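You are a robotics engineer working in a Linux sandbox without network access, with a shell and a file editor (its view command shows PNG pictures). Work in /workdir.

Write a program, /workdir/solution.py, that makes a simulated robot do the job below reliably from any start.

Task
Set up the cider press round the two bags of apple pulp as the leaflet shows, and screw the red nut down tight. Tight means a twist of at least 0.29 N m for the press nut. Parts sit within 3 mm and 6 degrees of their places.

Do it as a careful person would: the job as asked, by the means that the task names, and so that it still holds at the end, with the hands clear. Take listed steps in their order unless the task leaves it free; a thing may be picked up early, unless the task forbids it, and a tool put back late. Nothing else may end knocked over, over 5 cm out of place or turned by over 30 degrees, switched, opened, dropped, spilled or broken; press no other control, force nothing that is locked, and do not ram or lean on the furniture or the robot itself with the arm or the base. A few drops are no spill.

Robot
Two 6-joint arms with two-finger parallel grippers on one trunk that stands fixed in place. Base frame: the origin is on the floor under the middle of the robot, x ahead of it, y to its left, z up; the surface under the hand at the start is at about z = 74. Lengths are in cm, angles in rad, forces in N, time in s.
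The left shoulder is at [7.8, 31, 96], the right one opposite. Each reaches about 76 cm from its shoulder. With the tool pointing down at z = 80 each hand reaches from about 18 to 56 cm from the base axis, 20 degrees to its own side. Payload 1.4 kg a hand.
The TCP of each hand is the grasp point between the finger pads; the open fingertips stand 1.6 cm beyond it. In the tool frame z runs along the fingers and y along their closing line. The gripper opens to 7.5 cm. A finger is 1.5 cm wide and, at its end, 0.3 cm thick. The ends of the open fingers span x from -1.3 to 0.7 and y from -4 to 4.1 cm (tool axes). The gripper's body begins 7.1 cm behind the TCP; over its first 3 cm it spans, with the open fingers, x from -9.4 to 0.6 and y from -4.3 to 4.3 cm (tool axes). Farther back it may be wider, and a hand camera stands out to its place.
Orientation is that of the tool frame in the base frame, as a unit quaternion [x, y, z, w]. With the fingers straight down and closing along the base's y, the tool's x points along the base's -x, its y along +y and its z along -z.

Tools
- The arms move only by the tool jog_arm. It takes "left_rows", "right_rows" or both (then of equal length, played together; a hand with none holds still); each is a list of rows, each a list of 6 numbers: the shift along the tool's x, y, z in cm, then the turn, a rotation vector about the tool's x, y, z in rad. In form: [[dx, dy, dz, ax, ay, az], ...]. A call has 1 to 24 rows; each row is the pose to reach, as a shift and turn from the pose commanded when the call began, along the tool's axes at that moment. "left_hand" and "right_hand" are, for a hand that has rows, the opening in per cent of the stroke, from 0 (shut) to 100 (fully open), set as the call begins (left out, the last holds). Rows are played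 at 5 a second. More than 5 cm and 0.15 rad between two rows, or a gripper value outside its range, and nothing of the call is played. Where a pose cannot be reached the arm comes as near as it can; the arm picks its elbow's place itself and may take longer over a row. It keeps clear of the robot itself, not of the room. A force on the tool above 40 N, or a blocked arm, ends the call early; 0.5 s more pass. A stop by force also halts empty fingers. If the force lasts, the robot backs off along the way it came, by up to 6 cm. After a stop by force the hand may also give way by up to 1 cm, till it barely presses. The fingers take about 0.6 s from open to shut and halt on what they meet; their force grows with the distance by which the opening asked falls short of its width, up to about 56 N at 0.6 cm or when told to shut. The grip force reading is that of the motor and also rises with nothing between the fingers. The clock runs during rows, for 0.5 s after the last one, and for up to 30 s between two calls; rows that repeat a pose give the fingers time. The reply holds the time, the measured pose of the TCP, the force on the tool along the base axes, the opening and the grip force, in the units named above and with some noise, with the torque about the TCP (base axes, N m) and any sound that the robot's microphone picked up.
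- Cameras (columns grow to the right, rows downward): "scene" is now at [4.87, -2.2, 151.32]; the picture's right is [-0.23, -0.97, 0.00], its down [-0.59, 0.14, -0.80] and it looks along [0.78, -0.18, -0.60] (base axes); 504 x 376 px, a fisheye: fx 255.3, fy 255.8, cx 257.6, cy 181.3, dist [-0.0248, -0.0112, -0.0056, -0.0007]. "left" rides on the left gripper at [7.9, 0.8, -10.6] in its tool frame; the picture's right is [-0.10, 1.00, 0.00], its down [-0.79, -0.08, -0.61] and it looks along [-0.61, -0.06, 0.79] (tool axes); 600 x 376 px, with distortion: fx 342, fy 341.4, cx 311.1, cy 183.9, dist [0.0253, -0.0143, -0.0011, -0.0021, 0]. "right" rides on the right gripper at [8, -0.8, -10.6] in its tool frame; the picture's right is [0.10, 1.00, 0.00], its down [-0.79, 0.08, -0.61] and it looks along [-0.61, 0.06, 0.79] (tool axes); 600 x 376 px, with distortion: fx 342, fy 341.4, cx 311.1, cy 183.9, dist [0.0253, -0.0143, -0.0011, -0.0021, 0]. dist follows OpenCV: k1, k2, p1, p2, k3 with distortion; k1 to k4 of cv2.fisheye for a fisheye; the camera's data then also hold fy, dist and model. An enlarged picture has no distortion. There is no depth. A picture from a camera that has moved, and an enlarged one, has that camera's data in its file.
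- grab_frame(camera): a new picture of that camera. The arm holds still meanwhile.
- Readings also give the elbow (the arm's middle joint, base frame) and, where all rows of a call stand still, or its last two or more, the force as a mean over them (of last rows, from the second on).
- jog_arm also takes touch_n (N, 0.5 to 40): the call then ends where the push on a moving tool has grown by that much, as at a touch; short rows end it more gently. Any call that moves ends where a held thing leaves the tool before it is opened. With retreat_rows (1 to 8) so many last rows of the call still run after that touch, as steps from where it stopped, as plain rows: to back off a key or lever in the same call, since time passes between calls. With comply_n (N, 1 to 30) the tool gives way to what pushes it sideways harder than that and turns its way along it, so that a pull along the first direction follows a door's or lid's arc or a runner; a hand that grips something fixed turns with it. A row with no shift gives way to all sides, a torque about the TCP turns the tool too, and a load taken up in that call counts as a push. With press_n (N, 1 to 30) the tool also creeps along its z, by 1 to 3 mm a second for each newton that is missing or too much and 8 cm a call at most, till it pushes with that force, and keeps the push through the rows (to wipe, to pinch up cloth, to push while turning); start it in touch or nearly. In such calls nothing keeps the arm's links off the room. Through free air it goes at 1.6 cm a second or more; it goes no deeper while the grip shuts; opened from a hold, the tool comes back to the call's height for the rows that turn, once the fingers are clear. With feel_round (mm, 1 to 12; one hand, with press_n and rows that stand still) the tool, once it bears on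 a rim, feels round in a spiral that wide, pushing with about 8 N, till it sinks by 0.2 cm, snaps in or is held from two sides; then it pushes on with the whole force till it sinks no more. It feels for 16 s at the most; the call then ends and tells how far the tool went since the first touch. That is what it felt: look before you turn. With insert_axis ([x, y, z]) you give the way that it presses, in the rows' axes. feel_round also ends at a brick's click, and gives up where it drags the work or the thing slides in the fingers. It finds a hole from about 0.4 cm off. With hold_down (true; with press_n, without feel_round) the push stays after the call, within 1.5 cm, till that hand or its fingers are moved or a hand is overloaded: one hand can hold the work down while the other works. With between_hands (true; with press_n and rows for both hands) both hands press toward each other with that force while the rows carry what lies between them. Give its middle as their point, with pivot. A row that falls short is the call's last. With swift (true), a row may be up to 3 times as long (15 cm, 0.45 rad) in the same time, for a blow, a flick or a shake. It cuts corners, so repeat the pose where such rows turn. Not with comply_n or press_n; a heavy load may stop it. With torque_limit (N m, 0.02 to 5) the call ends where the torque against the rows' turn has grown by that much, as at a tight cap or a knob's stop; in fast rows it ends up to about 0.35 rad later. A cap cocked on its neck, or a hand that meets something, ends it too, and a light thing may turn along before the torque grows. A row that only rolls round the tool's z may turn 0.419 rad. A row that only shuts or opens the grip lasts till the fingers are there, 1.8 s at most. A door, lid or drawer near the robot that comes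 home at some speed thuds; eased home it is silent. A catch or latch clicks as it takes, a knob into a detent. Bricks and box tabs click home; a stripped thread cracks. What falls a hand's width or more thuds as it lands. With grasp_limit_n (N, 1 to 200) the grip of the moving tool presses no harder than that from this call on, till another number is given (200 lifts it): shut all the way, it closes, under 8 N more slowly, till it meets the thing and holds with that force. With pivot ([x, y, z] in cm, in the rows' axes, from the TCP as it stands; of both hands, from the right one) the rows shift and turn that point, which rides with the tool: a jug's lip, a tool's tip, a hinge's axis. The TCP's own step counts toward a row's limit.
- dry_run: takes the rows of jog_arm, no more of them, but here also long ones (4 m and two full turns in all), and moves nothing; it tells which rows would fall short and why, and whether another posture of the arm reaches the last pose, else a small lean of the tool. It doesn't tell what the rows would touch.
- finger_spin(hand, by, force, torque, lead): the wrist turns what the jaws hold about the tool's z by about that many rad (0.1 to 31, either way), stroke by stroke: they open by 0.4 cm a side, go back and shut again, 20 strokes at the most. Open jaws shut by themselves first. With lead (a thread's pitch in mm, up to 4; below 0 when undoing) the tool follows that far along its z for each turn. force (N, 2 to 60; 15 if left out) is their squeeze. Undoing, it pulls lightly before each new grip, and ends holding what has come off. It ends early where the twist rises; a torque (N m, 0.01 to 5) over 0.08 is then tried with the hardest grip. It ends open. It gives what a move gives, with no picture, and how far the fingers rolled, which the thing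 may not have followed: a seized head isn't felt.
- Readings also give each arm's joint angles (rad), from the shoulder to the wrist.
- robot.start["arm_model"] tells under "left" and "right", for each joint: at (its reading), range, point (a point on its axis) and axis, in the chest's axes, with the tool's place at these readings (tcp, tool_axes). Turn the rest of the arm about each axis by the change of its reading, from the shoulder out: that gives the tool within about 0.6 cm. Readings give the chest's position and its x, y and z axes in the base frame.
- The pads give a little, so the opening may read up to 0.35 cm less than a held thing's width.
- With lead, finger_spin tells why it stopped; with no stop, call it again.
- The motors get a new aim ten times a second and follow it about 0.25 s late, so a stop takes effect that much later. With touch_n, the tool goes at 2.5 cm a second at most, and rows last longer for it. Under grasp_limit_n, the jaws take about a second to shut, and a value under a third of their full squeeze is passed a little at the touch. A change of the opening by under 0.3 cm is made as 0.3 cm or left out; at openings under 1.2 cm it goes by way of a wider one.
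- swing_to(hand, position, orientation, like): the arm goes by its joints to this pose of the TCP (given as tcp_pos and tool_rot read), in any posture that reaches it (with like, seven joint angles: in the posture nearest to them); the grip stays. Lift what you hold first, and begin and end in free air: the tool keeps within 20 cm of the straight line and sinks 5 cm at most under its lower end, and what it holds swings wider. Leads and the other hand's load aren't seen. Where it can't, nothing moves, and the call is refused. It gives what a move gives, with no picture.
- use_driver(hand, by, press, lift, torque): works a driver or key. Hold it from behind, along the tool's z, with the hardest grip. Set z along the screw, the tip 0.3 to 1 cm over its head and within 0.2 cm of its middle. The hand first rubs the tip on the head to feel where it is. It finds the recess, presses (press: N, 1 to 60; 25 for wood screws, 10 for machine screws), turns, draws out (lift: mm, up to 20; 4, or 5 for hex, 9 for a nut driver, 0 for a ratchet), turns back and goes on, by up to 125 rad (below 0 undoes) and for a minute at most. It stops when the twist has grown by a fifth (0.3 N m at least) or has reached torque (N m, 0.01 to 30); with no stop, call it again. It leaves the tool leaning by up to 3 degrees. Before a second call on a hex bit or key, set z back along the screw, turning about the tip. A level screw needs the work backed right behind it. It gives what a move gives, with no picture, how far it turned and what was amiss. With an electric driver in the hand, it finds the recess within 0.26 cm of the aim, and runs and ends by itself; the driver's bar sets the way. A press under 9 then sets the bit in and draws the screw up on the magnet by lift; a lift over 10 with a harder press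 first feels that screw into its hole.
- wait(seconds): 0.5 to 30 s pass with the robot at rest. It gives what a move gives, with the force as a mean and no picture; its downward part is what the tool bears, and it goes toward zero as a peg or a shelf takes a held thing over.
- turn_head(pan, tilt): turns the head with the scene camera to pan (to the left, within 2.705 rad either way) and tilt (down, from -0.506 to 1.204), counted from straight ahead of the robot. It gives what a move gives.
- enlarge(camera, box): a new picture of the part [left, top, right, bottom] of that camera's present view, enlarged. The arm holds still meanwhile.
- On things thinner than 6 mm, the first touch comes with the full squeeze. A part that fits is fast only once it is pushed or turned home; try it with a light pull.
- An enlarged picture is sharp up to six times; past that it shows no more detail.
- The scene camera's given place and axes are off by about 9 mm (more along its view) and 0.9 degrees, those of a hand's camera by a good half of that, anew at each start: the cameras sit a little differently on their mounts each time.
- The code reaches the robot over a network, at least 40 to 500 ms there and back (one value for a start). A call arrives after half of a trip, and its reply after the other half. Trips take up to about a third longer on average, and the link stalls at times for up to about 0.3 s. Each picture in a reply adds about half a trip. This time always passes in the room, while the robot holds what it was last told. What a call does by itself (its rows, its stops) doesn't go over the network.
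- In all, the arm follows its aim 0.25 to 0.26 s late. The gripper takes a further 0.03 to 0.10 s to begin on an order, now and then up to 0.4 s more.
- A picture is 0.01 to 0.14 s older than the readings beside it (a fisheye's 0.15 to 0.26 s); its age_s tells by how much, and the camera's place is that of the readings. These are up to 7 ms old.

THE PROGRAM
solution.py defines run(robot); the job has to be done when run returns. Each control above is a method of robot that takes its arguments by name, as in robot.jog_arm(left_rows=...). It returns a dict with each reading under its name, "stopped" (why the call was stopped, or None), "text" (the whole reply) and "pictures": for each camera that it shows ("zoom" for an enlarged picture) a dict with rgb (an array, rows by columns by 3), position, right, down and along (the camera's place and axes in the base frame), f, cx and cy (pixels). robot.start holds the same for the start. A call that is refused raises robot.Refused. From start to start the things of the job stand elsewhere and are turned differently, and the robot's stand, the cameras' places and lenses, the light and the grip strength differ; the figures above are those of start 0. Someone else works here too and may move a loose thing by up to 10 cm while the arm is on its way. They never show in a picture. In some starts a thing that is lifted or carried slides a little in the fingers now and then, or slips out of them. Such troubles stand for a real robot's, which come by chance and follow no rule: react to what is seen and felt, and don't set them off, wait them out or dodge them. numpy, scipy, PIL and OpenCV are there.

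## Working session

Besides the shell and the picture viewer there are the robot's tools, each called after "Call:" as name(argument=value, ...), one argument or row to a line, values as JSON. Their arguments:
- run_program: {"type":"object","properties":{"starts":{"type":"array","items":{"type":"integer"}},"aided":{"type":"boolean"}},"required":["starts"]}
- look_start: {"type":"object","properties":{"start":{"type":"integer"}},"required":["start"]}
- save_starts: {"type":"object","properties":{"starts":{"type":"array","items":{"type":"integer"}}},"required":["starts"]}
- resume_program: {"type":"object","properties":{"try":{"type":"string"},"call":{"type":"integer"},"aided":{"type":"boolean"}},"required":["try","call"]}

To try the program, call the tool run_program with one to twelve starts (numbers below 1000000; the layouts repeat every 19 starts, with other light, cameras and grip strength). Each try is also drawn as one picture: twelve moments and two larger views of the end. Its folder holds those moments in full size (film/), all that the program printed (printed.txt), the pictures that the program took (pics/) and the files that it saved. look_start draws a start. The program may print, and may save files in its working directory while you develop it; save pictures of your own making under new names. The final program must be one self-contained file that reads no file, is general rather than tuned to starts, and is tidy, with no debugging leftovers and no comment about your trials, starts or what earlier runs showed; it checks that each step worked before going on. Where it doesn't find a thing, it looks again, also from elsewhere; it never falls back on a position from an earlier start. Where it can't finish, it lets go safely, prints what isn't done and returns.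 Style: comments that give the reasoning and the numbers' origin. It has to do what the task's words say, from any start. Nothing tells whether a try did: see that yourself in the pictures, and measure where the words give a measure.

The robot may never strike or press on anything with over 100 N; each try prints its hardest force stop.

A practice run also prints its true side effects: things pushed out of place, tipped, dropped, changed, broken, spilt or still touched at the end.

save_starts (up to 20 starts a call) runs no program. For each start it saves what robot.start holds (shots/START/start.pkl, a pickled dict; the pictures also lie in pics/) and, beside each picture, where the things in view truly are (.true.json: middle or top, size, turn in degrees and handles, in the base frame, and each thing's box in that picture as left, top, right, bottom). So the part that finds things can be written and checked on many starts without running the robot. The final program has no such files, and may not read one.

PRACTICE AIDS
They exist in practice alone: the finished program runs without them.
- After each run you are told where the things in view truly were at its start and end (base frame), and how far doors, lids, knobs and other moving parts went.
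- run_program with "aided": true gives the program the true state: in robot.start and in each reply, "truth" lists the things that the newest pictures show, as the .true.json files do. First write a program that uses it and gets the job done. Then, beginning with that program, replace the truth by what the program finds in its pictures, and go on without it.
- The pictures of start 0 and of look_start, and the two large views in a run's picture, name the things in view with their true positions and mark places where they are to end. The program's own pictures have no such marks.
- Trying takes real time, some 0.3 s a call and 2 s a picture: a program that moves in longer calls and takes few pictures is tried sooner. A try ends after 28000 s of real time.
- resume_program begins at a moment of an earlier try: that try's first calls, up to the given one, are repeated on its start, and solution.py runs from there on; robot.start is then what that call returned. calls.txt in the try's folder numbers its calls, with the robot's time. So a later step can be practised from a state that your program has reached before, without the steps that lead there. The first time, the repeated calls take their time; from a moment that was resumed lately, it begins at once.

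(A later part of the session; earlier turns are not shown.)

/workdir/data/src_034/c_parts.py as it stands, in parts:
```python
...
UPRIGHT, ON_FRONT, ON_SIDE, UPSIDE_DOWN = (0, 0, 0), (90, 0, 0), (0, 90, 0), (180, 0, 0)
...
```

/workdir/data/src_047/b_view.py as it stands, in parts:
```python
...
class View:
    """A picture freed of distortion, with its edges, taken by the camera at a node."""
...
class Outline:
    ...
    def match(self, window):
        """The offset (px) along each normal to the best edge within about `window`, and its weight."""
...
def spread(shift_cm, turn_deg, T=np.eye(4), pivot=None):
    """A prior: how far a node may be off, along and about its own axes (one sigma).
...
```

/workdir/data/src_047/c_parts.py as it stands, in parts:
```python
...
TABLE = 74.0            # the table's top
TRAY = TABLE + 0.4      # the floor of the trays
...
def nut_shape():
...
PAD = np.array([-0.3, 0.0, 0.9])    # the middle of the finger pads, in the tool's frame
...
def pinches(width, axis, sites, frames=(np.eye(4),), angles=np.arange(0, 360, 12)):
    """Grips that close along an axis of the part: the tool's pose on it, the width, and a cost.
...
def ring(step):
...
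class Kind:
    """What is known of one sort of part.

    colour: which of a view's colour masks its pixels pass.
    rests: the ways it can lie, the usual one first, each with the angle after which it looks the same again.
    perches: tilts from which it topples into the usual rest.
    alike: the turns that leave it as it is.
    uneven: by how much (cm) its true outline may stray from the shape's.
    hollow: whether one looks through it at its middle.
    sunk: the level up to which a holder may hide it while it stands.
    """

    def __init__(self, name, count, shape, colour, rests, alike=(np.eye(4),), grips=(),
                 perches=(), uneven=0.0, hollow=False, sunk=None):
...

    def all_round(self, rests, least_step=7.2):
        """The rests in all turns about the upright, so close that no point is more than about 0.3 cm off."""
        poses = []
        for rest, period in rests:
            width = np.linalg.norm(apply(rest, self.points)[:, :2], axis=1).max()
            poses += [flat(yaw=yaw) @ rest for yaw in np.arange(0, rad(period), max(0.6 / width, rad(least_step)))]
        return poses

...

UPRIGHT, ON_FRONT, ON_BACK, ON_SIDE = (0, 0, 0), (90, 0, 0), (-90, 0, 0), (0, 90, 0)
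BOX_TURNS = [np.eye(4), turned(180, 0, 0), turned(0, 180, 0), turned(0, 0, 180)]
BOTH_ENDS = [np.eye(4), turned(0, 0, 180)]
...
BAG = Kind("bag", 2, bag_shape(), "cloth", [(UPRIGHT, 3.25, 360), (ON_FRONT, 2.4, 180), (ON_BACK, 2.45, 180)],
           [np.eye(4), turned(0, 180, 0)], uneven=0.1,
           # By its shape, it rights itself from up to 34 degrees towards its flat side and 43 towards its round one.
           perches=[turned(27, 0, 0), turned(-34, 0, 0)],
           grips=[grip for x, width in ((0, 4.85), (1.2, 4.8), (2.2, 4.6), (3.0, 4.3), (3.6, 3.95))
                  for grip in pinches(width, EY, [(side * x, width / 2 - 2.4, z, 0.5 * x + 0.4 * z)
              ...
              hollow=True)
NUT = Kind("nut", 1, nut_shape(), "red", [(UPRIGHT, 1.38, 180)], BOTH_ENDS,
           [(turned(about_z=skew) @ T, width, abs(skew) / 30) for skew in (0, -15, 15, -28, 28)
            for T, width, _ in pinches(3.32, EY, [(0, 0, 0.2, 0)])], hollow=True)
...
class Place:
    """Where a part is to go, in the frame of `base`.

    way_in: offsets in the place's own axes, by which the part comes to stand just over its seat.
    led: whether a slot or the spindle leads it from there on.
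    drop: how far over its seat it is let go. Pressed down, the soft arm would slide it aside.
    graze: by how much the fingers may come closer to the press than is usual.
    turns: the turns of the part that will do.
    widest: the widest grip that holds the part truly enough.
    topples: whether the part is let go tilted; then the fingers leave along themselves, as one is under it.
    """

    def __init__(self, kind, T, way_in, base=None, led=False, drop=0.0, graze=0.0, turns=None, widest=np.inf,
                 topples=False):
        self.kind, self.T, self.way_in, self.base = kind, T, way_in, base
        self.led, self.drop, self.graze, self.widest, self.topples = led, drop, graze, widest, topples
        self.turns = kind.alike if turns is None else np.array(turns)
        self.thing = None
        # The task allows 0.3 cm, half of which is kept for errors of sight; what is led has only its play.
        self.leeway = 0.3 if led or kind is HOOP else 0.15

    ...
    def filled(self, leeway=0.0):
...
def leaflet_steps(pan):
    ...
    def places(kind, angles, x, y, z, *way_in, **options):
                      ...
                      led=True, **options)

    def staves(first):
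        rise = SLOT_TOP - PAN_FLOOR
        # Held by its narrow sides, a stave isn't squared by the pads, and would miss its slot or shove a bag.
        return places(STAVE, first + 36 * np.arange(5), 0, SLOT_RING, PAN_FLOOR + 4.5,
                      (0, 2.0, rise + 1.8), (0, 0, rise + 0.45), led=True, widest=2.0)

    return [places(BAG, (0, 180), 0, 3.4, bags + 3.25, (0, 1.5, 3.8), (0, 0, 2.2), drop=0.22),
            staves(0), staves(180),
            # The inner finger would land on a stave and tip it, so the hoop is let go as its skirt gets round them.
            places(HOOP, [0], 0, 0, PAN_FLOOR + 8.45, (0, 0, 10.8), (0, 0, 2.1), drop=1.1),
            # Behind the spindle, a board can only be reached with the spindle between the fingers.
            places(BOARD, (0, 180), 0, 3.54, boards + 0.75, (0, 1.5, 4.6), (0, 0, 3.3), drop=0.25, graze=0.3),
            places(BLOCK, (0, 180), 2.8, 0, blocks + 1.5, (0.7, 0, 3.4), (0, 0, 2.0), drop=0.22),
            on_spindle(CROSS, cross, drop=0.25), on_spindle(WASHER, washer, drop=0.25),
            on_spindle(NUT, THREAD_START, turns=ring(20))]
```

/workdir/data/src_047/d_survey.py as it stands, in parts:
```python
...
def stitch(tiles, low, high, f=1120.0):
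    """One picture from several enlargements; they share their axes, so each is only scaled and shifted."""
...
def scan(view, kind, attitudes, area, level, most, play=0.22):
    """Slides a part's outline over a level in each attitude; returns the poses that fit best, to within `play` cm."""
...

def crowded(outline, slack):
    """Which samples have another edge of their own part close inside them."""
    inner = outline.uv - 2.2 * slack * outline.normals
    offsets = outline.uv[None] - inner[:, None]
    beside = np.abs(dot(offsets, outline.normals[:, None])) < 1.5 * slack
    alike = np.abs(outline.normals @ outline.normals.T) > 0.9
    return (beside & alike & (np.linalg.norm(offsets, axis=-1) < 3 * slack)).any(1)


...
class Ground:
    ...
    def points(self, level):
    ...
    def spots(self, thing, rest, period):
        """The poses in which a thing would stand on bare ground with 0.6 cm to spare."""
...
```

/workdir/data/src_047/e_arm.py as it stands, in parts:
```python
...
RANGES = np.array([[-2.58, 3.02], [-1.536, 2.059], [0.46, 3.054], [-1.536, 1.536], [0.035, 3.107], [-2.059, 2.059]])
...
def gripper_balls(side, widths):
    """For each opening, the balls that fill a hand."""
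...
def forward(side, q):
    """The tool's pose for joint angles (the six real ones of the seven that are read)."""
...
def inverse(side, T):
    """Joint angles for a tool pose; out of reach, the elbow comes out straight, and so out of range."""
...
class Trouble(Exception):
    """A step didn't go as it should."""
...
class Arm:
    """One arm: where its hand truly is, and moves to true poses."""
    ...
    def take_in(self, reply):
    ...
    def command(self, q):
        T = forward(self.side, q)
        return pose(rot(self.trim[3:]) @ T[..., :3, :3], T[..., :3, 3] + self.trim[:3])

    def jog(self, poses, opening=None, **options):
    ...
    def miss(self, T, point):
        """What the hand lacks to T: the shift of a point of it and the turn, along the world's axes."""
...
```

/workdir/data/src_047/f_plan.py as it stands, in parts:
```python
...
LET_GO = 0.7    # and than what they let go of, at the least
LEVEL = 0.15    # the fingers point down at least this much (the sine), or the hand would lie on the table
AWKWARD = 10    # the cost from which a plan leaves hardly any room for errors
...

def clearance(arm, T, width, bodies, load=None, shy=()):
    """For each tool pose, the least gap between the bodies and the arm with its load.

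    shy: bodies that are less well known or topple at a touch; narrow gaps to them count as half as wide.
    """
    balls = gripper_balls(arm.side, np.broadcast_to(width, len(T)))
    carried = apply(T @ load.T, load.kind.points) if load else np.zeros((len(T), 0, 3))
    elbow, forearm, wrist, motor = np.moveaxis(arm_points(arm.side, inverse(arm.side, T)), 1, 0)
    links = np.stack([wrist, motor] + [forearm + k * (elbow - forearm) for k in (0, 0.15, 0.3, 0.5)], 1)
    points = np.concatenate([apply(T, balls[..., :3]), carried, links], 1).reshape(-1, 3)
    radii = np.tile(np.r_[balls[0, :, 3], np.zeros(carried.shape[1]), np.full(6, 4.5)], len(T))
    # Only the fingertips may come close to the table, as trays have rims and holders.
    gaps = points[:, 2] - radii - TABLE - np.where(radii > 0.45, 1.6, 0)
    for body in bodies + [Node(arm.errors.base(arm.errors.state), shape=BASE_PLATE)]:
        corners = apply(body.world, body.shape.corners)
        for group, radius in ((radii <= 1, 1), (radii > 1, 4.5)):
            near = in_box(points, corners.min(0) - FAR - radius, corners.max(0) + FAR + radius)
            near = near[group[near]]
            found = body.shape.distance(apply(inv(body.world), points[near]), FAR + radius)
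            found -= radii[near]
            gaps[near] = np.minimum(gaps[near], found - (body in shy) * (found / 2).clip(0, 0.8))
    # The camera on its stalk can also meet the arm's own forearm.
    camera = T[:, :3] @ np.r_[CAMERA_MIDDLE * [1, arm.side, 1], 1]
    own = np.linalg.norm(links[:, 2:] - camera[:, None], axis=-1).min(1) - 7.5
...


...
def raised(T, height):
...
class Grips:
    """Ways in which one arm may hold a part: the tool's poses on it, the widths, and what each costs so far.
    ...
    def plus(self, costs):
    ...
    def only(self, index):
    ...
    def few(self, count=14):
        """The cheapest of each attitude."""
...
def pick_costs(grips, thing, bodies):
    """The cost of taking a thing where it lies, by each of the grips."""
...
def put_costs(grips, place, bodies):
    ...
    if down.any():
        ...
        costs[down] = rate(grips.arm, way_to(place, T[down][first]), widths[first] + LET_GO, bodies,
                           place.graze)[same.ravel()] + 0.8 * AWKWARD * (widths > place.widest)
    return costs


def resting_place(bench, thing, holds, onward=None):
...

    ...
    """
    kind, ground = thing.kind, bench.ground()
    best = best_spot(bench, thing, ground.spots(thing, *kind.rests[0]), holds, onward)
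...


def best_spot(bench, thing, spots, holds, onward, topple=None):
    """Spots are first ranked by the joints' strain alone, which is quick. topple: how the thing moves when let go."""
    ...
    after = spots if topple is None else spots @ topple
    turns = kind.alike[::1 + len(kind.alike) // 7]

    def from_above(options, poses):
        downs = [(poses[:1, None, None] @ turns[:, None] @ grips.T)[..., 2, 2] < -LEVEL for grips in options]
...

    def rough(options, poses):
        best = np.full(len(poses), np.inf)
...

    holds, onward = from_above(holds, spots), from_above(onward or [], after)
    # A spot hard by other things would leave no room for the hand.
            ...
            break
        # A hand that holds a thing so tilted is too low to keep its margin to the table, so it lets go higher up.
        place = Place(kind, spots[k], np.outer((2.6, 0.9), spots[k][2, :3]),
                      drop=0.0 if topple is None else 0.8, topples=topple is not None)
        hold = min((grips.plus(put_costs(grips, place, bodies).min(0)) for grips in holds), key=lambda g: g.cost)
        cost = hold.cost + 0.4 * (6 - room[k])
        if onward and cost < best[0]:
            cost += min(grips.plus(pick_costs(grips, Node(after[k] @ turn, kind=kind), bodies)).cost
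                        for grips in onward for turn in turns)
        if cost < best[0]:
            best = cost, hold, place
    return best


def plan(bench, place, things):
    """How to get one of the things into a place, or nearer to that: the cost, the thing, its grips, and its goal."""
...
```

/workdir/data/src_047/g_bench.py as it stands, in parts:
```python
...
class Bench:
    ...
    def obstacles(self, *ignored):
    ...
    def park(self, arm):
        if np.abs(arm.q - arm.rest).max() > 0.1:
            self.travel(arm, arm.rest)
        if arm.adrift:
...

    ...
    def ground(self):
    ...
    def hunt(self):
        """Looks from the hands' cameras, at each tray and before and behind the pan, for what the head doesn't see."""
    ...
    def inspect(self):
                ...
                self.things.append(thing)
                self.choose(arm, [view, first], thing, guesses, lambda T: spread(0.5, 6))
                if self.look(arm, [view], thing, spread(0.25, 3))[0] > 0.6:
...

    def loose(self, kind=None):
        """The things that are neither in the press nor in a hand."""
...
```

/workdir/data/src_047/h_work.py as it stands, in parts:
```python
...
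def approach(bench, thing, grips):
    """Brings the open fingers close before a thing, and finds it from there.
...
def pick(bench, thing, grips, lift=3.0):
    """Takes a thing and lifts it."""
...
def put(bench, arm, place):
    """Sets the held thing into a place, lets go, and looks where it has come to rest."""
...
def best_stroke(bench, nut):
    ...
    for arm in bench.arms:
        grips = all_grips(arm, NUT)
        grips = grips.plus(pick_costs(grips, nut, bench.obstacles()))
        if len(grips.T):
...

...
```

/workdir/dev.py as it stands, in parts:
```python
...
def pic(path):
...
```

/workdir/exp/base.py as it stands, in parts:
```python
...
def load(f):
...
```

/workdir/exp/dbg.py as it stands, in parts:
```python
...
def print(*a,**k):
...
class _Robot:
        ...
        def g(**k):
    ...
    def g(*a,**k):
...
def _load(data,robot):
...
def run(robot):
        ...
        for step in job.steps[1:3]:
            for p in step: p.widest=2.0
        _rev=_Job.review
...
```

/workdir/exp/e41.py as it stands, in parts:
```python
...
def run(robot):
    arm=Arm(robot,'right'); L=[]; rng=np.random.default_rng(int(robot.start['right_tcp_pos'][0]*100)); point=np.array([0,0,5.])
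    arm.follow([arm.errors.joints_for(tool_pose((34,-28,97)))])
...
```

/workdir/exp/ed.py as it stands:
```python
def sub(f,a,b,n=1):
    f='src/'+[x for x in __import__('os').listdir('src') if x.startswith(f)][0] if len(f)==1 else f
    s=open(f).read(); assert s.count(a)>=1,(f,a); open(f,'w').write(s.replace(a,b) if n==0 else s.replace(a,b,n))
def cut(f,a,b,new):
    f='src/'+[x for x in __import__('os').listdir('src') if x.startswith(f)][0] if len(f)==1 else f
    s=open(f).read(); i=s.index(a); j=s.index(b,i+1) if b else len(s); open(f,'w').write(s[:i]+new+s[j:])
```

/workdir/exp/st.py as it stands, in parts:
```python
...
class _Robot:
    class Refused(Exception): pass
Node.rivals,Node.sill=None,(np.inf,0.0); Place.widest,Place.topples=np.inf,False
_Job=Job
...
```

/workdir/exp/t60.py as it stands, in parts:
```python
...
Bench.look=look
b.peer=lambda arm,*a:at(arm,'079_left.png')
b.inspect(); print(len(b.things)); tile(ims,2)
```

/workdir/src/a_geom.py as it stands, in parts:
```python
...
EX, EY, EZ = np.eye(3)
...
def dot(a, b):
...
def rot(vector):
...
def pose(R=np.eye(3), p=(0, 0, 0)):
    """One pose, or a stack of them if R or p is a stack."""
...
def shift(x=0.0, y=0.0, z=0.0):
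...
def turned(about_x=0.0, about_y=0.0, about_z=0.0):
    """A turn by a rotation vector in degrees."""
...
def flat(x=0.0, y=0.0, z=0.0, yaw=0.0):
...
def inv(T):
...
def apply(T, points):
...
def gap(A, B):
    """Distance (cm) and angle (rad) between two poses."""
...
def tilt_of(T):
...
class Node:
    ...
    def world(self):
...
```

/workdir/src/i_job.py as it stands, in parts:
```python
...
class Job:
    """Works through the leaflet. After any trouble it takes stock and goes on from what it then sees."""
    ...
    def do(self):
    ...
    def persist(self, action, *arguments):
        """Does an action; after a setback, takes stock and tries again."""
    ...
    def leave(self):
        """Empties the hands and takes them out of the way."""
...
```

View /workdir/pics/m.png

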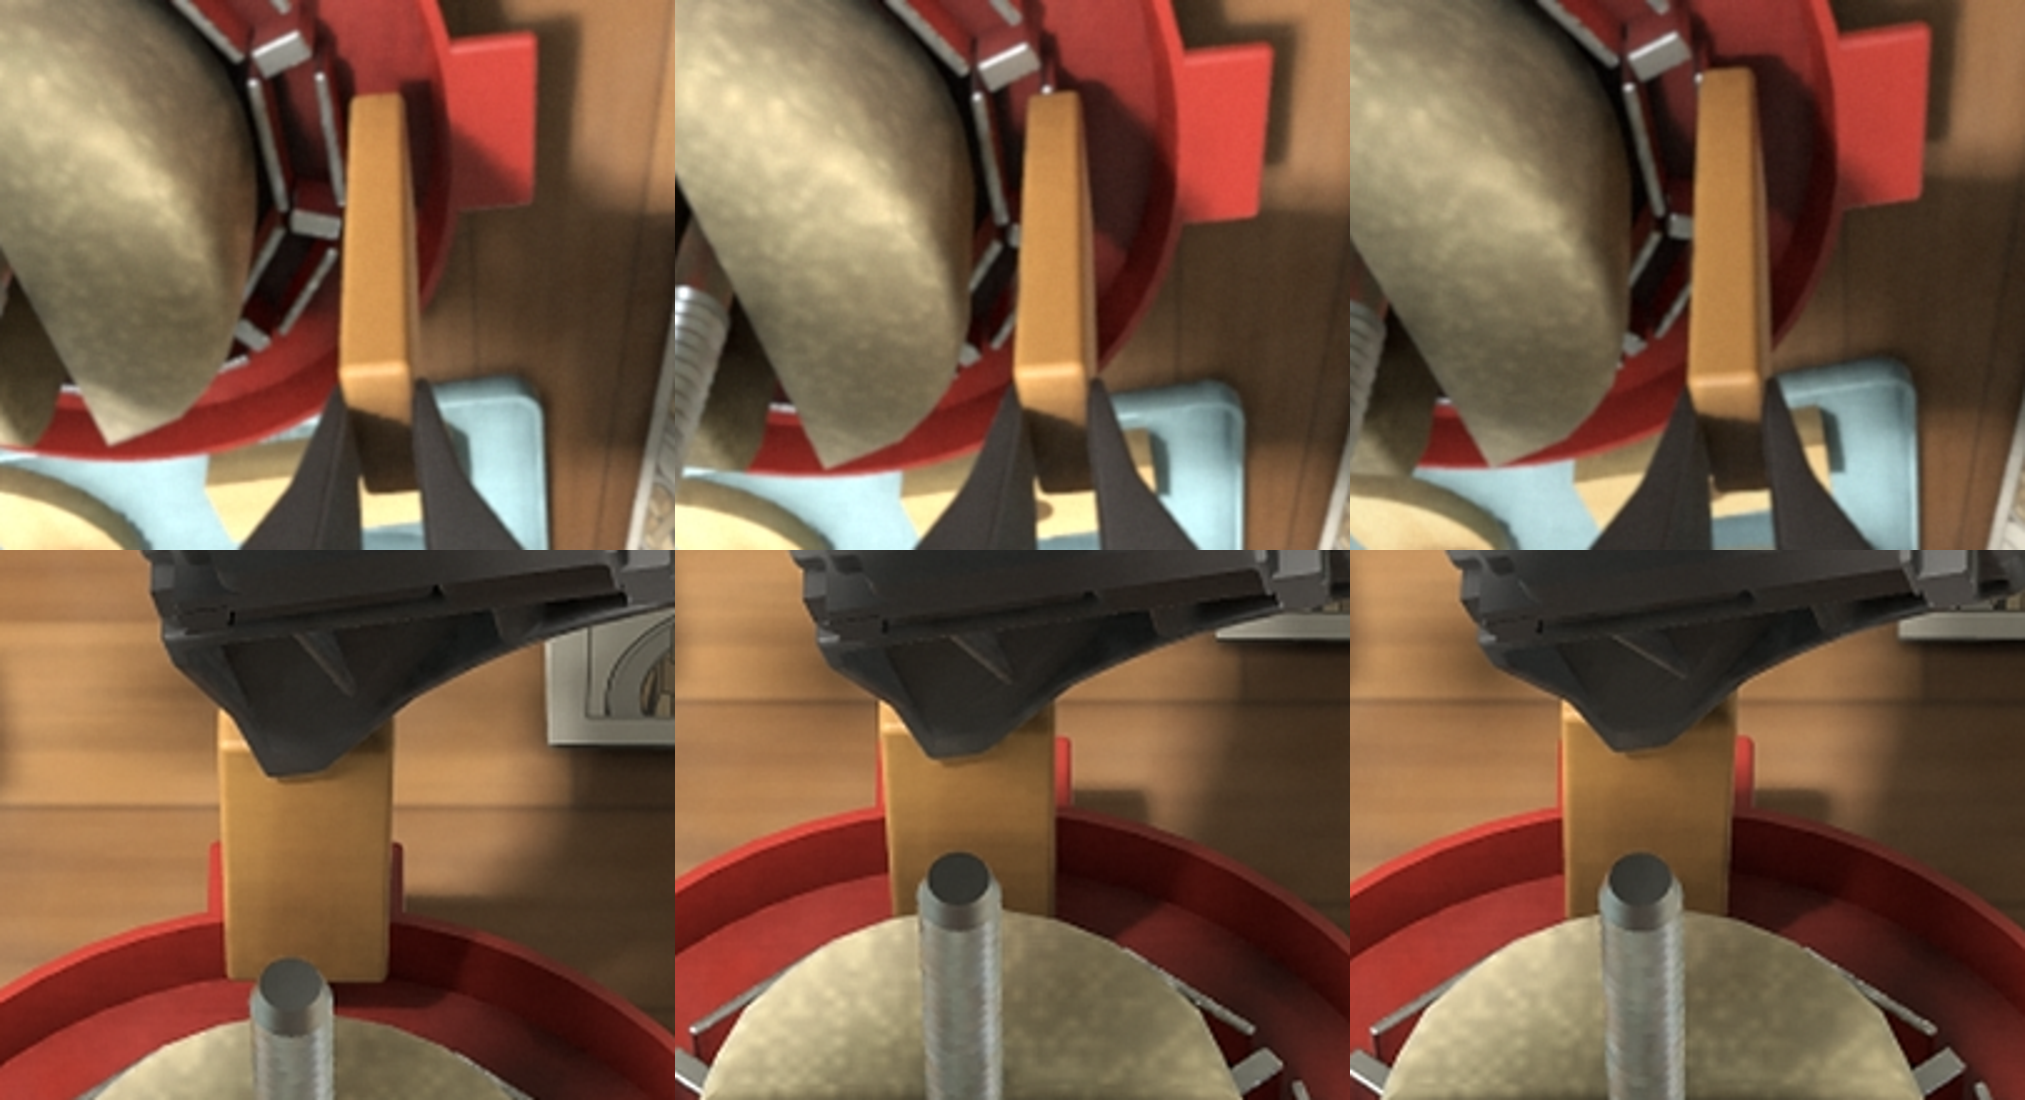

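```bash
cd /workdir; cat > exp/t65.py <<'E'
import glob,re,numpy as np
np.set_printoptions(precision=3,suppress=True,linewidth=190)
num=lambda s:np.array(re.findall(r'-?\d+\.?\d*',s),float)
D={}
for f in sorted(glob.glob('runs/0[34]*/log.txt')):
    if int(f[5:8])<34: continue
    cur=None
    for l in open(f):
        if l.startswith('plan '):
            m=re.match(r'plan (.*?) (left|right) .*?\[(.*?)\] -> (.*) (True|False)$',l.strip())
            cur=m and m[5]=='True' and (m[1],m[2],num(m[3]),num(m[4]))
        if l.startswith('   rests') and cur:
            D.setdefault((f,cur[0],tuple(np.round(cur[3]/2))),[]).append((cur[1],np.linalg.norm(cur[2]-cur[3])<1,num(l)[:2]))
for kind in ('bag','half board','block','hoop'):
    S=[v for k,v in D.items() if k[1]==kind]
    for nud in (0,1):
        E=np.array([e for s in S for a,n,e in s if n==nud])
        if len(E): print(kind,'nudge' if nud else 'first',len(E),'mean',E.mean(0),'sd',E.std(0))
    for nud in (0,1):
        P=np.array([np.r_[p[2],q[2]] for s in S for p,q in zip(s,s[1:]) if p[0]==q[0] and p[1]==nud and q[1]])
        if len(P)>2: print('   pairs after',nud,len(P),'slope',(P[:,:2]*P[:,2:]).sum(0)/(P[:,:2]**2).sum(0))
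E
python3 exp/t65.py
```

```text
bag first 50 mean [ 0.012 -0.038] sd [0.094 0.115]
bag nudge 46 mean [-0.012 -0.028] sd [0.123 0.089]
   pairs after 0 20 slope [0.079 0.023]
   pairs after 1 17 slope [ 0.4   -0.071]
half board first 49 mean [-0.018  0.021] sd [0.057 0.095]
half board nudge 4 mean [ 0.002 -0.055] sd [0.076 0.036]
   pairs after 0 4 slope [-0.247 -0.274]
block first 46 mean [-0.031 -0.   ] sd [0.083 0.07 ]
block nudge 8 mean [-0.028  0.07 ] sd [0.118 0.139]
   pairs after 0 5 slope [0.282 0.672]
hoop first 24 mean [ 0.013 -0.005] sd [0.055 0.074]
```

```bash
cd /workdir; cat > /tmp/e1.py <<'E'
exec(open('exp/ed.py').read())
# A: commands stay within the wrist's range; a lost arm near its rest swings there
sub('e','''        return pose(rot(self.trim[3:]) @ T[..., :3, :3], T[..., :3, 3] + self.trim[:3])
''','''        T = pose(rot(self.trim[3:]) @ T[..., :3, :3], T[..., :3, 3] + self.trim[:3])
        # The trim must not take the wrist beyond its range: such a row would end the call.
        q = inverse(self.side, T)
        within = np.c_[q[:, :3], q[:, 3:].clip(*RANGES[3:].T)]
        return np.where((q == within).all(1)[:, None, None], T, forward(self.side, within))
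''')
sub('g','''        if np.abs(arm.q - arm.rest).max() > 0.1:
            self.travel''','''        if np.abs(arm.q - arm.rest).max() > (0.25 if arm.adrift else 0.1):     # a short swing goes nearly straight
            self.travel''')
# B: the hand's view adds its own guesses
sub('d','''def crowded(outline''','''def poses_near(view, thing):
    """Ways in which a fallen thing might lie about where it was seen, a few for each group of like attitudes."""
    kind, rests = thing.kind, thing.kind.rests + thing.kind.leanings
    poses = [T for first in range(0, len(rests), 10) for T in
             scan(view, kind, kind.all_round(rests[first:first + 10], 12), thing.T[:2, 3] + [[-9.5], [9.5]], TRAY, 3, 0.3)]
    return [T for T in poses if gap(T, thing.T)[0] < kind.shape.reach]


def crowded(outline''')
sub('g','''thing, guesses, lambda T: spread(0.5, 6))''','''thing, guesses + poses_near(view, thing), lambda T: spread(0.5, 6))''')
# C: a nut on its side or upside down
cut('c','NUT = Kind(','KINDS = ','''NUT = Kind("nut", 1, nut_shape(), "red", [(UPRIGHT, 1.38, 180), (ON_FRONT, 1.66, 360), (UPSIDE_DOWN, 1.38, 180)],
           BOTH_ENDS,
           [(turned(about_z=skew) @ T, width, abs(skew) / 30) for skew in (0, -15, 15, -28, 28)
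            for T, width, _ in pinches(3.32, EY, [(0, 0, 0.2, 0)])]
           # A wing is round, so a fallen nut can be taken by one from any side, and be rolled over about it.
           + pinches(1.09, EY, [(x, 0, 0.25, 3) for x in (-3.3, 3.3)],
                     [shift(z=0.52) @ turned(roll, 0, 0) for roll in range(0, 360, 15)], np.arange(-30, 31, 15)),
           # By its shape, it rights itself from up to 50 degrees, and falls on its side from there to 128.
           perches=[turned(28, 0, 0), turned(115, 0, 0)], hollow=True)
''')
sub('c','UPRIGHT, ON_FRONT, ON_BACK, ON_SIDE = (0, 0, 0), (90, 0, 0), (-90, 0, 0), (0, 90, 0)','UPRIGHT, ON_FRONT, ON_BACK, ON_SIDE, UPSIDE_DOWN = (0, 0, 0), (90, 0, 0), (-90, 0, 0), (0, 90, 0), (180, 0, 0)')
sub('c','perches: tilts from which it topples into the usual rest.','perches: tilts from which it topples into the nearest rest.')
sub('c','''    widest: the widest grip that holds the part truly enough.''','''    width: that of the grips which hold the part truly enough, if not all do.''')
sub('c','widest=np.inf,','width=None,')
sub('c','self.graze, self.widest, self.topples = led, drop, graze, widest, topples','self.graze, self.width, self.topples = led, drop, graze, width, topples')
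sub('c','widest=2.0)','width=1.2)')
sub('c','turns=ring(20))]','turns=ring(20), width=3.32)]')
sub('f','''                           place.graze)[same.ravel()] + 0.8 * AWKWARD * (widths > place.widest)
''','''                           place.graze)[same.ravel()]
        if place.width:
            costs[down] += 0.8 * AWKWARD * (np.abs(widths - place.width) > 0.8)
''')
sub('c','''    def all_round(self''','''    def likeness(self, a, b):
        """The cosine of the least tilt that leads from lying as in one pose to lying as in the other."""
        return (a[2, :3] @ self.alike[:, :3, :3] @ b[2, :3]).max()

    def nearest_rest(self, T):
        return max((rest for rest, _ in self.rests), key=lambda rest: self.likeness(rest, T))

    def all_round(self''')
cut('f','''    kind, ground = thing.kind, bench.ground()''','def best_spot','''    kind, ground, upright = thing.kind, bench.ground(), thing.kind.rests[0][0]
    best = best_spot(bench, thing, ground.spots(thing, *kind.rests[0]), holds, onward)
    if best[0] < 2 * AWKWARD or (kind.likeness(thing.world, upright) > 0.88 and not holds[0].arm.held):
        return best
    # What can't be stood up is set down in another way, from which it can be; or so tilted that it topples.
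    righted = np.array([rest for rest, _ in kind.rests + kind.perches if kind.nearest_rest(rest) is upright])
    righted = righted[:, None, None] @ kind.alike[:, None]
    righting = onward and [grips.plus(np.where((righted @ grips.T)[..., 2, 2].min((0, 1)) < -0.42, 0, np.inf))
                           for grips in (all_grips(arm, kind) for arm in bench.arms)]
    for rest, period in kind.rests[1:] + kind.perches:
        end = kind.nearest_rest(rest)
        # Laid down as it lies now, it gains nothing but room round it; so that comes last.
        same = onward and end is not upright and kind.likeness(thing.world, end) > 0.7
        extra = 1.5 * AWKWARD if same else 0.5 * AWKWARD
        cost, hold, place = best_spot(bench, thing, ground.spots(thing, rest, period), holds, righting,
                                      None if end is rest else inv(rest) @ end)
        if cost + extra < best[0]:
            best = cost + extra, hold, place
    return best


''')
sub('h','''        grips = all_grips(arm, NUT)
''','''        grips = all_grips(arm, NUT).plus(np.where(NUT.widths > 3, 0, np.inf))
''') if 0 else None
sub('h','''        grips = all_grips(arm, NUT)
''','''        grips = Grips(arm, NUT.grips, NUT.widths, np.where(NUT.widths > 3, NUT.costs, np.inf))     # by the hub
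''')
# D
sub('c','''    return [places(BAG, (0, 180), 0, 3.4, bags''','''    # A bag belongs 3.4 cm from the spindle; it is set 0.5 mm farther out, as staves can only shove it inward.
    return [places(BAG, (0, 180), 0, 3.45, bags''')
E
python3 /tmp/e1.py; sed -i 's/; Place.widest,Place.topples=np.inf,False/; Place.width,Place.topples=None,False/; s/for p in step: p.widest=2.0/for p in step: p.width=1.2/' exp/dbg.py exp/st.py; grep -n "command(" src/*.py; awk 'length>120{print FILENAME": "FNR}' src/*.py
export OMP_NUM_THREADS=1 OPENBLAS_NUM_THREADS=1
sed -i 's/^b.peer=lambda/t=[n for n in b.things if n.rivals][0]; t.T=t.rivals[1][1]; t.rivals=(t.rivals[0],t.rivals[1][1:]); print(t.T[:3,3]); t0=time.process_time()\nb.peer=lambda/; s/^b.inspect(); /b.inspect(); print(time.process_time()-t0); /' exp/t60.py; python3 exp/t60.py | tail -5
```

```text
src/e_arm.py:239:    def command(self, q):
src/e_arm.py:274:            rows = self.command(np.column_stack([np.interp(at, effort, joint) for joint in dense.T]))
src/d_survey.py: 82
[52.75 36.01 78.86]
look (0.0, np.float64(0.9494163424124513)) [-0.15 -0.22 -0.09  0.01 -0.   -0.  ] None
look (np.float64(0.9032258064516129), np.float64(0.953125)) [ 0.04 -0.01  0.03  0.    0.   -0.  ] (array([54.71, 37.31, 76.85]), array([-0.5 , -0.86,  0.02]))
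13.412943658000017
20
```

```bash
cd /workdir; export OMP_NUM_THREADS=1 OPENBLAS_NUM_THREADS=1; python3 - <<'E'
exec(open('exp/ed.py').read())
cut('d','    kind, rests = thing.kind, thing.kind.rests + thing','def crowded','''    kind, area = thing.kind, thing.T[:2, 3] + [[-9.5], [9.5]]
    rests = kind.rests + kind.leanings
    poses = [T for first in range(0, len(rests), 10)
             for T in scan(view, kind, kind.all_round(rests[first:first + 10], 12), area, TRAY, 3, 0.3)]
    return [T for T in poses if gap(T, thing.T)[0] < kind.shape.reach]


''')
E
grep "== state" runs/048_start144/log.txt | tail -4; cat > exp/t66.py <<'E'
exec(open('exp/st.py').read())
np.set_printoptions(precision=1,suppress=True,linewidth=190)
job=_load(open(sorted(glob.glob('runs/048_start144/state*.bin'))[-2],'rb').read(),_Robot()); b=job.bench
F='runs/047_start145/pics/'
fs=sorted(glob.glob(F+'*_zoom.png'),key=lambda f:int(f.split('/')[-1].split('_')[0]))
P=stitch([pic(f) for f in fs[-8:]],(-0.81,-0.41),(0.81,0.43)); b.view=View(P,b.eye); b.panorama=lambda:b.view
place=job.steps[-1][0]; place.width=3.32; nut=b.loose(NUT)[0]; rng=np.random.default_rng(int(sys.argv[1]))
for k in range(5):
    R=[turned(90,0,0)@turned(0,0,rng.choice([-14,14])),turned(180,0,0)][k%3==2]
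    T=flat(rng.uniform(32,56),rng.uniform(-45,-27),0,rng.uniform(0,6.3))@R; nut.T=raised(T,TRAY-apply(T,NUT.points)[:,2].min()); s=''
    for n in range(5):
        t=time.process_time(); cost,thing,g,goal=plan(b,place,[nut])
        s+=' | %s tilt %.0f cost %.1f'%(nut.T[:2,3],np.degrees(tilt_of(nut.T)),cost)
        if not np.isfinite(cost) or goal is None: s+=' STOP'; break
        s+=' %s w%.1f lean %.0f -> tilt %.0f %.0fs'%(g.arm.name[0],g.widths[0],180-np.degrees(tilt_of(nut.T@g.T[0])),np.degrees(tilt_of(goal.world)),time.process_time()-t)
        if goal is place: s+=' DONE'; break
        nut.T=goal.world@inv(goal.world*0+[r for r,_ in NUT.rests+NUT.perches if abs(r[2,2]-goal.world[2,2])<1e-3][0])@NUT.nearest_rest(goal.world)
    print(s,flush=True)
E
(python3 exp/t66.py 1 > /tmp/o1 2>&1 &  python3 exp/t66.py 2 >/tmp/o2 2>&1; wait); cat /tmp/o1 /tmp/o2
```

```text
== state 1112 fill drilled block real 2170 cpu 452
== state 1161 fill washer real 2250 cpu 463
== state 1208 fill nut real 2325 cpu 473
== state 1250 tighten () real 2411 cpu 487
 | [ 54.8 -42.4] tilt 90 cost 8.7 r w1.1 lean 57 -> tilt 0 13s | [ 45.7 -47.8] tilt 0 cost 0.9 r w3.3 lean 24 -> tilt 0 6s DONE
 | [ 39.5 -37.4] tilt 90 cost 7.3 r w1.1 lean 47 -> tilt 0 17s | [ 47.7 -40.8] tilt 0 cost 0.9 r w3.3 lean 24 -> tilt 0 10s DONE
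 | [ 45.2 -44.5] tilt 180 cost 22.5 STOP
 | [ 44.9 -39.1] tilt 90 cost 7.4 r w1.1 lean 47 -> tilt 0 16s | [ 42.7 -45.8] tilt 0 cost 0.9 r w3.3 lean 24 -> tilt 0 8s DONE
 | [ 42.9 -42.6] tilt 90 cost 8.1 r w1.1 lean 53 -> tilt 0 17s | [ 43.7 -31.8] tilt 0 cost 0.9 r w3.3 lean 24 -> tilt 0 8s DONE
 | [ 39.2 -30.3] tilt 90 cost 8.8 r w1.1 lean 47 -> tilt 0 13s | [ 48.7 -43.8] tilt 0 cost 0.9 r w3.3 lean 24 -> tilt 0 8s DONE
 | [ 46.4 -31.9] tilt 90 cost 11.3 r w1.1 lean 21 -> tilt 28 71s | [36.7 24.2] tilt 0 cost 1.7 l w3.3 lean 36 -> tilt 0 7s DONE
 | [ 38.6 -33.2] tilt 180 cost 22.6 STOP
 | [ 35.6 -37.2] tilt 90 cost 8.0 r w1.1 lean 47 -> tilt 0 18s | [ 32.7 -46.8] tilt 0 cost 0.9 r w3.3 lean 24 -> tilt 0 8s DONE
 | [ 47.2 -27.6] tilt 90 cost 8.1 r w1.1 lean 58 -> tilt 0 19s | [ 37.7 -44.8] tilt 0 cost 0.9 r w3.3 lean 24 -> tilt 0 9s DONE
```

```bash
cd /workdir; export OMP_NUM_THREADS=1 OPENBLAS_NUM_THREADS=1; sed -n '1,/^place=/p' exp/t66.py > exp/t67.py; cat >> exp/t67.py <<'E'
T=flat(42,-38,0,1.0)@turned(180,0,0); nut.T=raised(T,TRAY-apply(T,NUT.points)[:,2].min())
arm=b.arms[1]; g=all_grips(arm,NUT); g=g.plus(pick_costs(g,nut,b.obstacles()))
print(len(g.T)); 
for w in (1.09,3.32):
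    k=g.widths==w; print(w,sorted({(round(np.degrees(np.arctan2(T[1,2],T[2,2]))),round(c)) for T,c in zip(g.T[k],g.costs[k])})[:40])
ground=b.ground()
for tilt in (115,120,124):
  rest=raised(turned(tilt,0,0),-apply(turned(tilt,0,0),NUT.points)[:,2].min()); end=NUT.nearest_rest(rest)
  for w in (1.09,3.32):
    r=best_spot(b,nut,ground.spots(nut,rest,360),[g.only(np.flatnonzero(g.widths==w))],None,inv(rest)@end); print(tilt,w,r[0],r[1] and r[1].T[0][:3,2])
E
sed -i 's/int(sys.argv\[1\])/0/' exp/t67.py; python3 exp/t67.py
```

```text
87
1.09 [(-15, 4), (-15, 5), (-15, 6), (-15, 8), (-15, 10), (-15, 11), (-15, 14), (0, 3), (0, 4), (0, 5), (0, 9), (0, 10), (0, 15), (15, 4), (15, 5), (15, 6), (15, 8), (15, 10), (15, 11), (30, 5), (30, 6), (30, 10), (30, 11)]
3.32 [(-19, 4), (-12, 2), (-12, 4), (-11, 2), (-7, 1), (-7, 2), (-7, 3), (-6, 1), (-3, 1), (0, 0), (0, 1), (3, 1), (3, 5), (6, 1), (7, 1), (7, 2), (7, 3), (11, 2), (12, 2), (19, 2)]
115 1.09 6.708923167233764 [ 0.  -0.3  1. ]
115 3.32 inf None
120 1.09 5.948191976013863 [ 0.  -0.3  1. ]
120 3.32 inf None
124 1.09 5.394006742911437 [0.  0.3 1. ]
124 3.32 inf None
```

```bash
cd /workdir; export OMP_NUM_THREADS=1 OPENBLAS_NUM_THREADS=1; python3 - <<'E'
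exec(open('exp/ed.py').read())
cut('f','    def from_above(options','    def rough','''    def from_above(grips, poses):
        upward = (poses[:1, None, None] @ turns[:, None] @ grips.T)[..., None, 2, :]
        balls = gripper_balls(grips.arm.side, grips.widths)
        lowest = (dot(upward[..., :3], balls[..., :3]) + upward[..., 3] - balls[..., 3]).min(-1)
        return grips.only(np.flatnonzero(((upward[..., 0, 2] < -LEVEL) & (lowest > TABLE - 0.8)).any((0, 1)))).few()

''')
sub('f','    holds, onward = from_above(holds, spots), from_above(onward or [], after)','    holds, onward = [from_above(grips, spots) for grips in holds], [from_above(grips, after) for grips in onward or []]')
E
grep -n "^def dot" -A3 src/a_geom.py; sed -i 's/for k in range(5):/for k in (2,0,2):/' exp/t66.py; (python3 exp/t66.py 1 > /tmp/o1 2>&1 &  python3 exp/t66.py 2 >/tmp/o2 2>&1; wait); cat /tmp/o1 /tmp/o2
```

```text
33:def dot(a, b):
34-    return (a * b).sum(-1)
35-
36-
 | [ 54.8 -42.4] tilt 180 cost 22.5 STOP
 | [ 39.5 -37.4] tilt 90 cost 7.3 r w1.1 lean 47 -> tilt 0 16s | [ 38.7 -48.8] tilt 0 cost 0.9 r w3.3 lean 24 -> tilt 0 7s DONE
 | [ 45.2 -44.5] tilt 180 cost 22.7 STOP
 | [ 39.2 -30.3] tilt 180 cost 22.0 STOP
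 | [ 46.4 -31.9] tilt 90 cost 11.3 r w1.1 lean 21 -> tilt 28 62s | [43.7 25.2] tilt 0 cost 1.7 l w3.3 lean 36 -> tilt 0 6s DONE
 | [ 38.6 -33.2] tilt 180 cost 22.5 STOP
```

```bash
cd /workdir; export OMP_NUM_THREADS=1 OPENBLAS_NUM_THREADS=1; sed -n '1,/^place=/p' exp/t66.py | sed 's/int(sys.argv\[1\])/0/' > exp/t67.py; cat >> exp/t67.py <<'E'
T=flat(42,-38,0,1.0)@turned(180,0,0); nut.T=raised(T,TRAY-apply(T,NUT.points)[:,2].min())
_b=best_spot
def best_spot(bench,thing,spots,holds,onward,topple=None):
    t=time.process_time(); r=_b(bench,thing,spots,holds,onward,topple); print(len(spots),round(np.degrees(tilt_of(spots[0]))),[len(g.T) for g in holds],[len(g.T) for g in onward],r[0],time.process_time()-t); return r
print(plan(b,place,[nut])[0])
E
python3 exp/t67.py
```

```text
6503 0 [0, 87] [232, 332] inf 1.7182675850000013
13140 90 [0, 87] [362, 362] inf 12.058365453
6513 180 [0, 87] [362, 362] inf 1.1366026139999974
12515 28 [0, 87] [362, 362] inf 1.3997323739999992
12741 115 [0, 87] [362, 362] inf 16.919207776
22.220530693187197
```

```bash
cd /workdir; export OMP_NUM_THREADS=1 OPENBLAS_NUM_THREADS=1; python3 - <<'E'
exec(open('exp/ed.py').read())
sub('f','''def clearance(arm''','''def over_table(heights, radii):
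    """The gap between balls and the table; only the fingertips may come close to it, as trays have rims and holders."""
    return heights - radii - TABLE - np.where(radii > 0.45, 1.6, 0)


def clearance(arm''')
cut('f','    # Only the fingertips may come close','    for body in bodies + [Node','''    gaps = over_table(points[:, 2], radii)
''')
cut('f','    def from_above(grips','    def rough','''    # A hand that holds a thing so tilted is too low to keep its margin to the table, so it lets go higher up.
    drop = 0.0 if topple is None else 0.8

    def from_above(grips, poses):
        upward = (poses[:1, None, None] @ turns[:, None] @ grips.T)[..., None, 2, :]
        balls = gripper_balls(grips.arm.side, grips.widths)
        room = over_table(dot(upward[..., :3], balls[..., :3]) + upward[..., 3], balls[..., 3]).min(-1)
        return grips.only(np.flatnonzero(((upward[..., 0, 2] < -LEVEL) & (room > -0.5)).any((0, 1)))).few()

''')
sub('f','''    turns = kind.alike[::1 + len(kind.alike) // 7]

''','''    turns = kind.alike[::1 + len(kind.alike) // 7]
''')
sub('f','''    holds, onward = [from_above(grips, spots) for grips in holds], [from_above(grips, after) for grips in onward or []]
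''','''    holds = [from_above(grips, raised(spots, drop)) for grips in holds]
    onward = [from_above(grips, after) for grips in onward or []]
''')
cut('f','        # A hand that holds a thing so tilted is too low to keep its margin to the table, so it lets go higher up.\n        place','        hold = min(','''        place = Place(kind, spots[k], np.outer((2.6, 0.9), spots[k][2, :3]), drop=drop, topples=topple is not None)
''')
E
python3 exp/t67.py; sed -n '/^def best_spot/,/^def plan/p' src/f_plan.py
```

```text
6503 0 [0, 87] [232, 332] inf 2.531778922000001
13140 90 [0, 87] [362, 362] 15.9698104569891 10.882022408999998
6513 180 [0, 87] [362, 362] inf 1.6341442229999998
12515 28 [0, 87] [362, 362] inf 2.633333237000002
12741 115 [0, 87] [362, 362] inf 15.155921065000001
21.9698104569891
def best_spot(bench, thing, spots, holds, onward, topple=None):
    """Spots are first ranked by the joints' strain alone, which is quick. topple: how the thing moves when let go."""
    kind, bodies = thing.kind, bench.obstacles(thing)
    spots = spots[RANDOM.permutation(len(spots))[:900]]
    after = spots if topple is None else spots @ topple
    turns = kind.alike[::1 + len(kind.alike) // 7]
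    # A hand that holds a thing so tilted is too low to keep its margin to the table, so it lets go higher up.
    drop = 0.0 if topple is None else 0.8

    def from_above(grips, poses):
        upward = (poses[:1, None, None] @ turns[:, None] @ grips.T)[..., None, 2, :]
        balls = gripper_balls(grips.arm.side, grips.widths)
        room = over_table(dot(upward[..., :3], balls[..., :3]) + upward[..., 3], balls[..., 3]).min(-1)
        return grips.only(np.flatnonzero(((upward[..., 0, 2] < -LEVEL) & (room > -0.5)).any((0, 1)))).few()

    def rough(options, poses):
        best = np.full(len(poses), np.inf)
        for grips in options:
            T = (turns[:, None] @ grips.T).reshape(-1, 4, 4)
            for grip, width, cost in zip(T, *np.tile([grips.widths, grips.costs], len(turns))):
                if (poses[0] @ grip)[2, 2] < -LEVEL:
                    ways = np.stack([poses @ grip, raised(poses @ grip, 4)], 1)
                    best = np.minimum(best, cost + strain(grips.arm, ways, width + GAPE))
        return best

    holds = [from_above(grips, raised(spots, drop)) for grips in holds]
    onward = [from_above(grips, after) for grips in onward or []]
    # A spot hard by other things would leave no room for the hand.
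    points = apply(spots, kind.points[::4])
    room = np.min([body.shape.distance(apply(inv(body.world), points.reshape(-1, 3)), 6.0) for body in bodies],
                  axis=0).reshape(points.shape[:2]).min(1)
    estimates = rough(holds, spots) + np.where(room > 1, 0.4 * (6 - room), np.inf)
    if onward:
        estimates += rough(onward, after)
    best = np.inf, None, None
    for count, k in enumerate(np.argsort(estimates)[:120]):
        if not np.isfinite(estimates[k]) or (count > 15 and best[0] < estimates[k] + 3):
            break
        place = Place(kind, spots[k], np.outer((2.6, 0.9), spots[k][2, :3]), drop=drop, topples=topple is not None)
        hold = min((grips.plus(put_costs(grips, place, bodies).min(0)) for grips in holds), key=lambda g: g.cost)
        cost = hold.cost + 0.4 * (6 - room[k])
        if onward and cost < best[0]:
            cost += min(grips.plus(pick_costs(grips, Node(after[k] @ turn, kind=kind), bodies)).cost
                        for grips in onward for turn in turns)
        if cost < best[0]:
            best = cost, hold, place
    return best


def plan(bench, place, things):
```

```bash
cd /workdir; export OMP_NUM_THREADS=1 OPENBLAS_NUM_THREADS=1; python3 - <<'E'
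exec(open('exp/ed.py').read())
cut('f','    def from_above(grips','    def rough','''    def from_above(grips, poses):
        highest = poses[np.argsort(poses[:, 2, 3])[-1:]]
        upward = (highest[:, None, None] @ turns[:, None] @ grips.T)[..., None, 2, :]
        balls = gripper_balls(grips.arm.side, grips.widths + LET_GO)
        room = over_table(dot(upward[..., :3], balls[..., :3]) + upward[..., 3], balls[..., 3]).min(-1)
        good = (upward[..., 0, 2] < -LEVEL) & (room > (-0.3 if grips.arm.held else 0.0))
        return grips.only(np.flatnonzero(good.any((0, 1)))).few()

''')
E
python3 exp/t67.py
```

```text
6503 0 [0, 87] [232, 332] inf 1.617859417
13140 90 [0, 87] [362, 362] 15.785598805956857 6.630576146999999
6513 180 [0, 87] [362, 362] inf 1.2597043810000024
12515 28 [0, 87] [362, 362] inf 1.8420483019999985
12741 115 [0, 87] [362, 362] 10.153367611678208 10.549697009000003
16.153367611678206
```

Call:
save_starts(
  starts=[147,145,144,140,134,135,136,137],
)

```text
shots/147: start.pkl, pics/000_scene.true.json, pics/000_right.true.json, pics/000_left.true.json
shots/145: start.pkl, pics/000_scene.true.json, pics/000_right.true.json, pics/000_left.true.json
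shots/144: start.pkl, pics/000_scene.true.json, pics/000_right.true.json, pics/000_left.true.json
shots/140: start.pkl, pics/000_scene.true.json, pics/000_right.true.json, pics/000_left.true.json
shots/134: start.pkl, pics/000_scene.true.json, pics/000_right.true.json, pics/000_left.true.json
shots/135: start.pkl, pics/000_scene.true.json, pics/000_right.true.json, pics/000_left.true.json
shots/136: start.pkl, pics/000_scene.true.json, pics/000_right.true.json, pics/000_left.true.json
shots/137: start.pkl, pics/000_scene.true.json, pics/000_right.true.json, pics/000_left.true.json
```

```bash
cd /workdir; cat > exp/drop.py <<'E'
_ID=KEYS
_slip=[0]; _dry=[False]; _rng=[None]
class _Done(Exception): pass
_jog=Arm.jog
def _j(self,poses,opening=None,**o):
    if _calls[0]>760: raise KeyError('budget')
    if _slip[0] and self.held and len(poses)>9 and gap(poses[0],poses[-1])[0]>9:
        _slip[0]=0; k=int(len(poses)*_rng[0].uniform(0.15,0.75)); _jog(self,poses[:k]); print('Slip',self.held.kind.name,self.held.world[:3,3],_calls[0])
        _jog(self,poses[k:k+2],7.5); _jog(self,[self.aim],0); self.aim,self.adrift=self.read,True; self.take_in(self.robot.swing_to(hand=self.name,position=self.read[:3,3].tolist(),orientation=Rotation.from_matrix(self.read[:3,:3]).as_quat().tolist(),like=self.reply[self.name+'_joint angles'])); raise Trouble('slipped')
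    return _jog(self,poses,opening,**o)
Arm.jog=_j
_plan=plan
def plan(bench,place,things):
    r=_plan(bench,place,things)
    if _dry[0] and not _slip[0] and r[3] is place and np.isfinite(r[0]) and not r[2].arm.held: print('Ready',place.kind.name,'%.1f'%r[0],r[1].T[:3,3],'tilt %.0f'%np.degrees(tilt_of(r[1].T))); raise _Done
    return r
_settle=Arm.settle
def _st(self,T,within=0.1,point=PAD,tries=5):
    f=self.follow; n=[0]
    def g(*a,**k):
        m=self.miss(T,point); f(*a,**k); n[0]+=1; L.append('      settle %s trim %s -> %s F %s q %s'%(m*[1,1,1,57,57,57],self.trim*[1,1,1,57,57,57],self.miss(T,point)[:3],self.force,self.q))
    L=[]; self.follow=g
    try: _settle(self,T,within,point,tries)
    finally:
        del self.follow
        if len(L)>=4: print('\n'.join(L))
Arm.settle=_st
def _lay(job,tilt):
    b=job.bench; nut=b.loose(NUT)[0]; rest=raised(turned(tilt,0,0),-apply(turned(tilt,0,0),NUT.points)[:,2].min())
    for _ in range(3):
        holds=[g.plus(pick_costs(g,nut,b.obstacles())) for g in (all_grips(a,NUT) for a in b.arms)]
        cost,g,spot=best_spot(b,nut,b.ground().spots(nut,rest,360),holds,None,inv(rest)@NUT.nearest_rest(rest))
        if approach(b,nut,g): break
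    pick(b,nut,g); put(b,g.arm,spot); b.hunt(); print('Laid',[(n.T[:3,3],round(np.degrees(tilt_of(n.T))),n.quality) for n in b.loose(NUT)])
def _do(self):
    s=_ID[str(self.bench.robot.start['right_tcp_pos'])]; _rng[0]=np.random.default_rng(s); self.persist(self.prepare)
    P={k:sorted(st,key=lambda p:-p.world[0,3]) for k,st in zip('bag st st2 hoop board block cross washer nut'.split(),self.steps)}
    for t in PLANS[s].split():
        try:
            name=t.strip('!0123456789'); _slip[0]='!' in t; _dry[0]=name not in('bag','st','nut')
            if name=='lay': self.persist(lambda:_lay(self,int(t[3:]))); continue
            if name=='rev':
                for _ in range(3):
                    if self.persist(self.review,self.steps[0]): break
                    for p in P['bag']: self.persist(self.fill,p)
                continue
            if _dry[0]: self.draws=3
            self.persist(self.fill,[p for p in P[name] if not p.filled()][0]); print('Filled',t,_calls[0])
        except _Done: pass
        except self.bench.setbacks as e:
            print('FAILED',t,e); _slip[0]=0; self.leave()
    raise KeyError('enough')
Job.do=_do
PLANS={147:'bag bag rev st st st! st! board!',145:'lay68 nut board! block! cross! washer! hoop! board!',144:'lay68 lay150 nut bag! board! cross!',140:'bag! bag! st! st! board! block!',
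 134:'board! block! washer! cross! hoop! nut! bag!',135:'bag! bag! board! st! nut!',136:'nut! board! cross! washer! bag! block!',137:'bag! hoop! board! nut! bag! st!'}
E
python3 - <<'E'
import pickle
K={str(pickle.load(open(f'/workdir/shots/{s}/start.pkl','rb'))['right_tcp_pos']):s for s in (147,145,144,140,134,135,136,137)}
print(K); s=open('/workdir/exp/drop.py').read().replace('KEYS',repr(K)); open('/workdir/exp/drop.py','w').write(s)
E
```

```text
{'[31.55, -11.09, 98.86]': 147, '[29.21, -16.33, 98.86]': 145, '[30.19, -14.25, 98.85]': 144, '[30.72, -24.94, 98.88]': 140, '[25.88, -8.51, 102.5]': 134, '[27.44, -19.0, 101.82]': 135, '[31.33, -12.02, 98.89]': 136, '[30.0, -14.54, 98.87]': 137}
```

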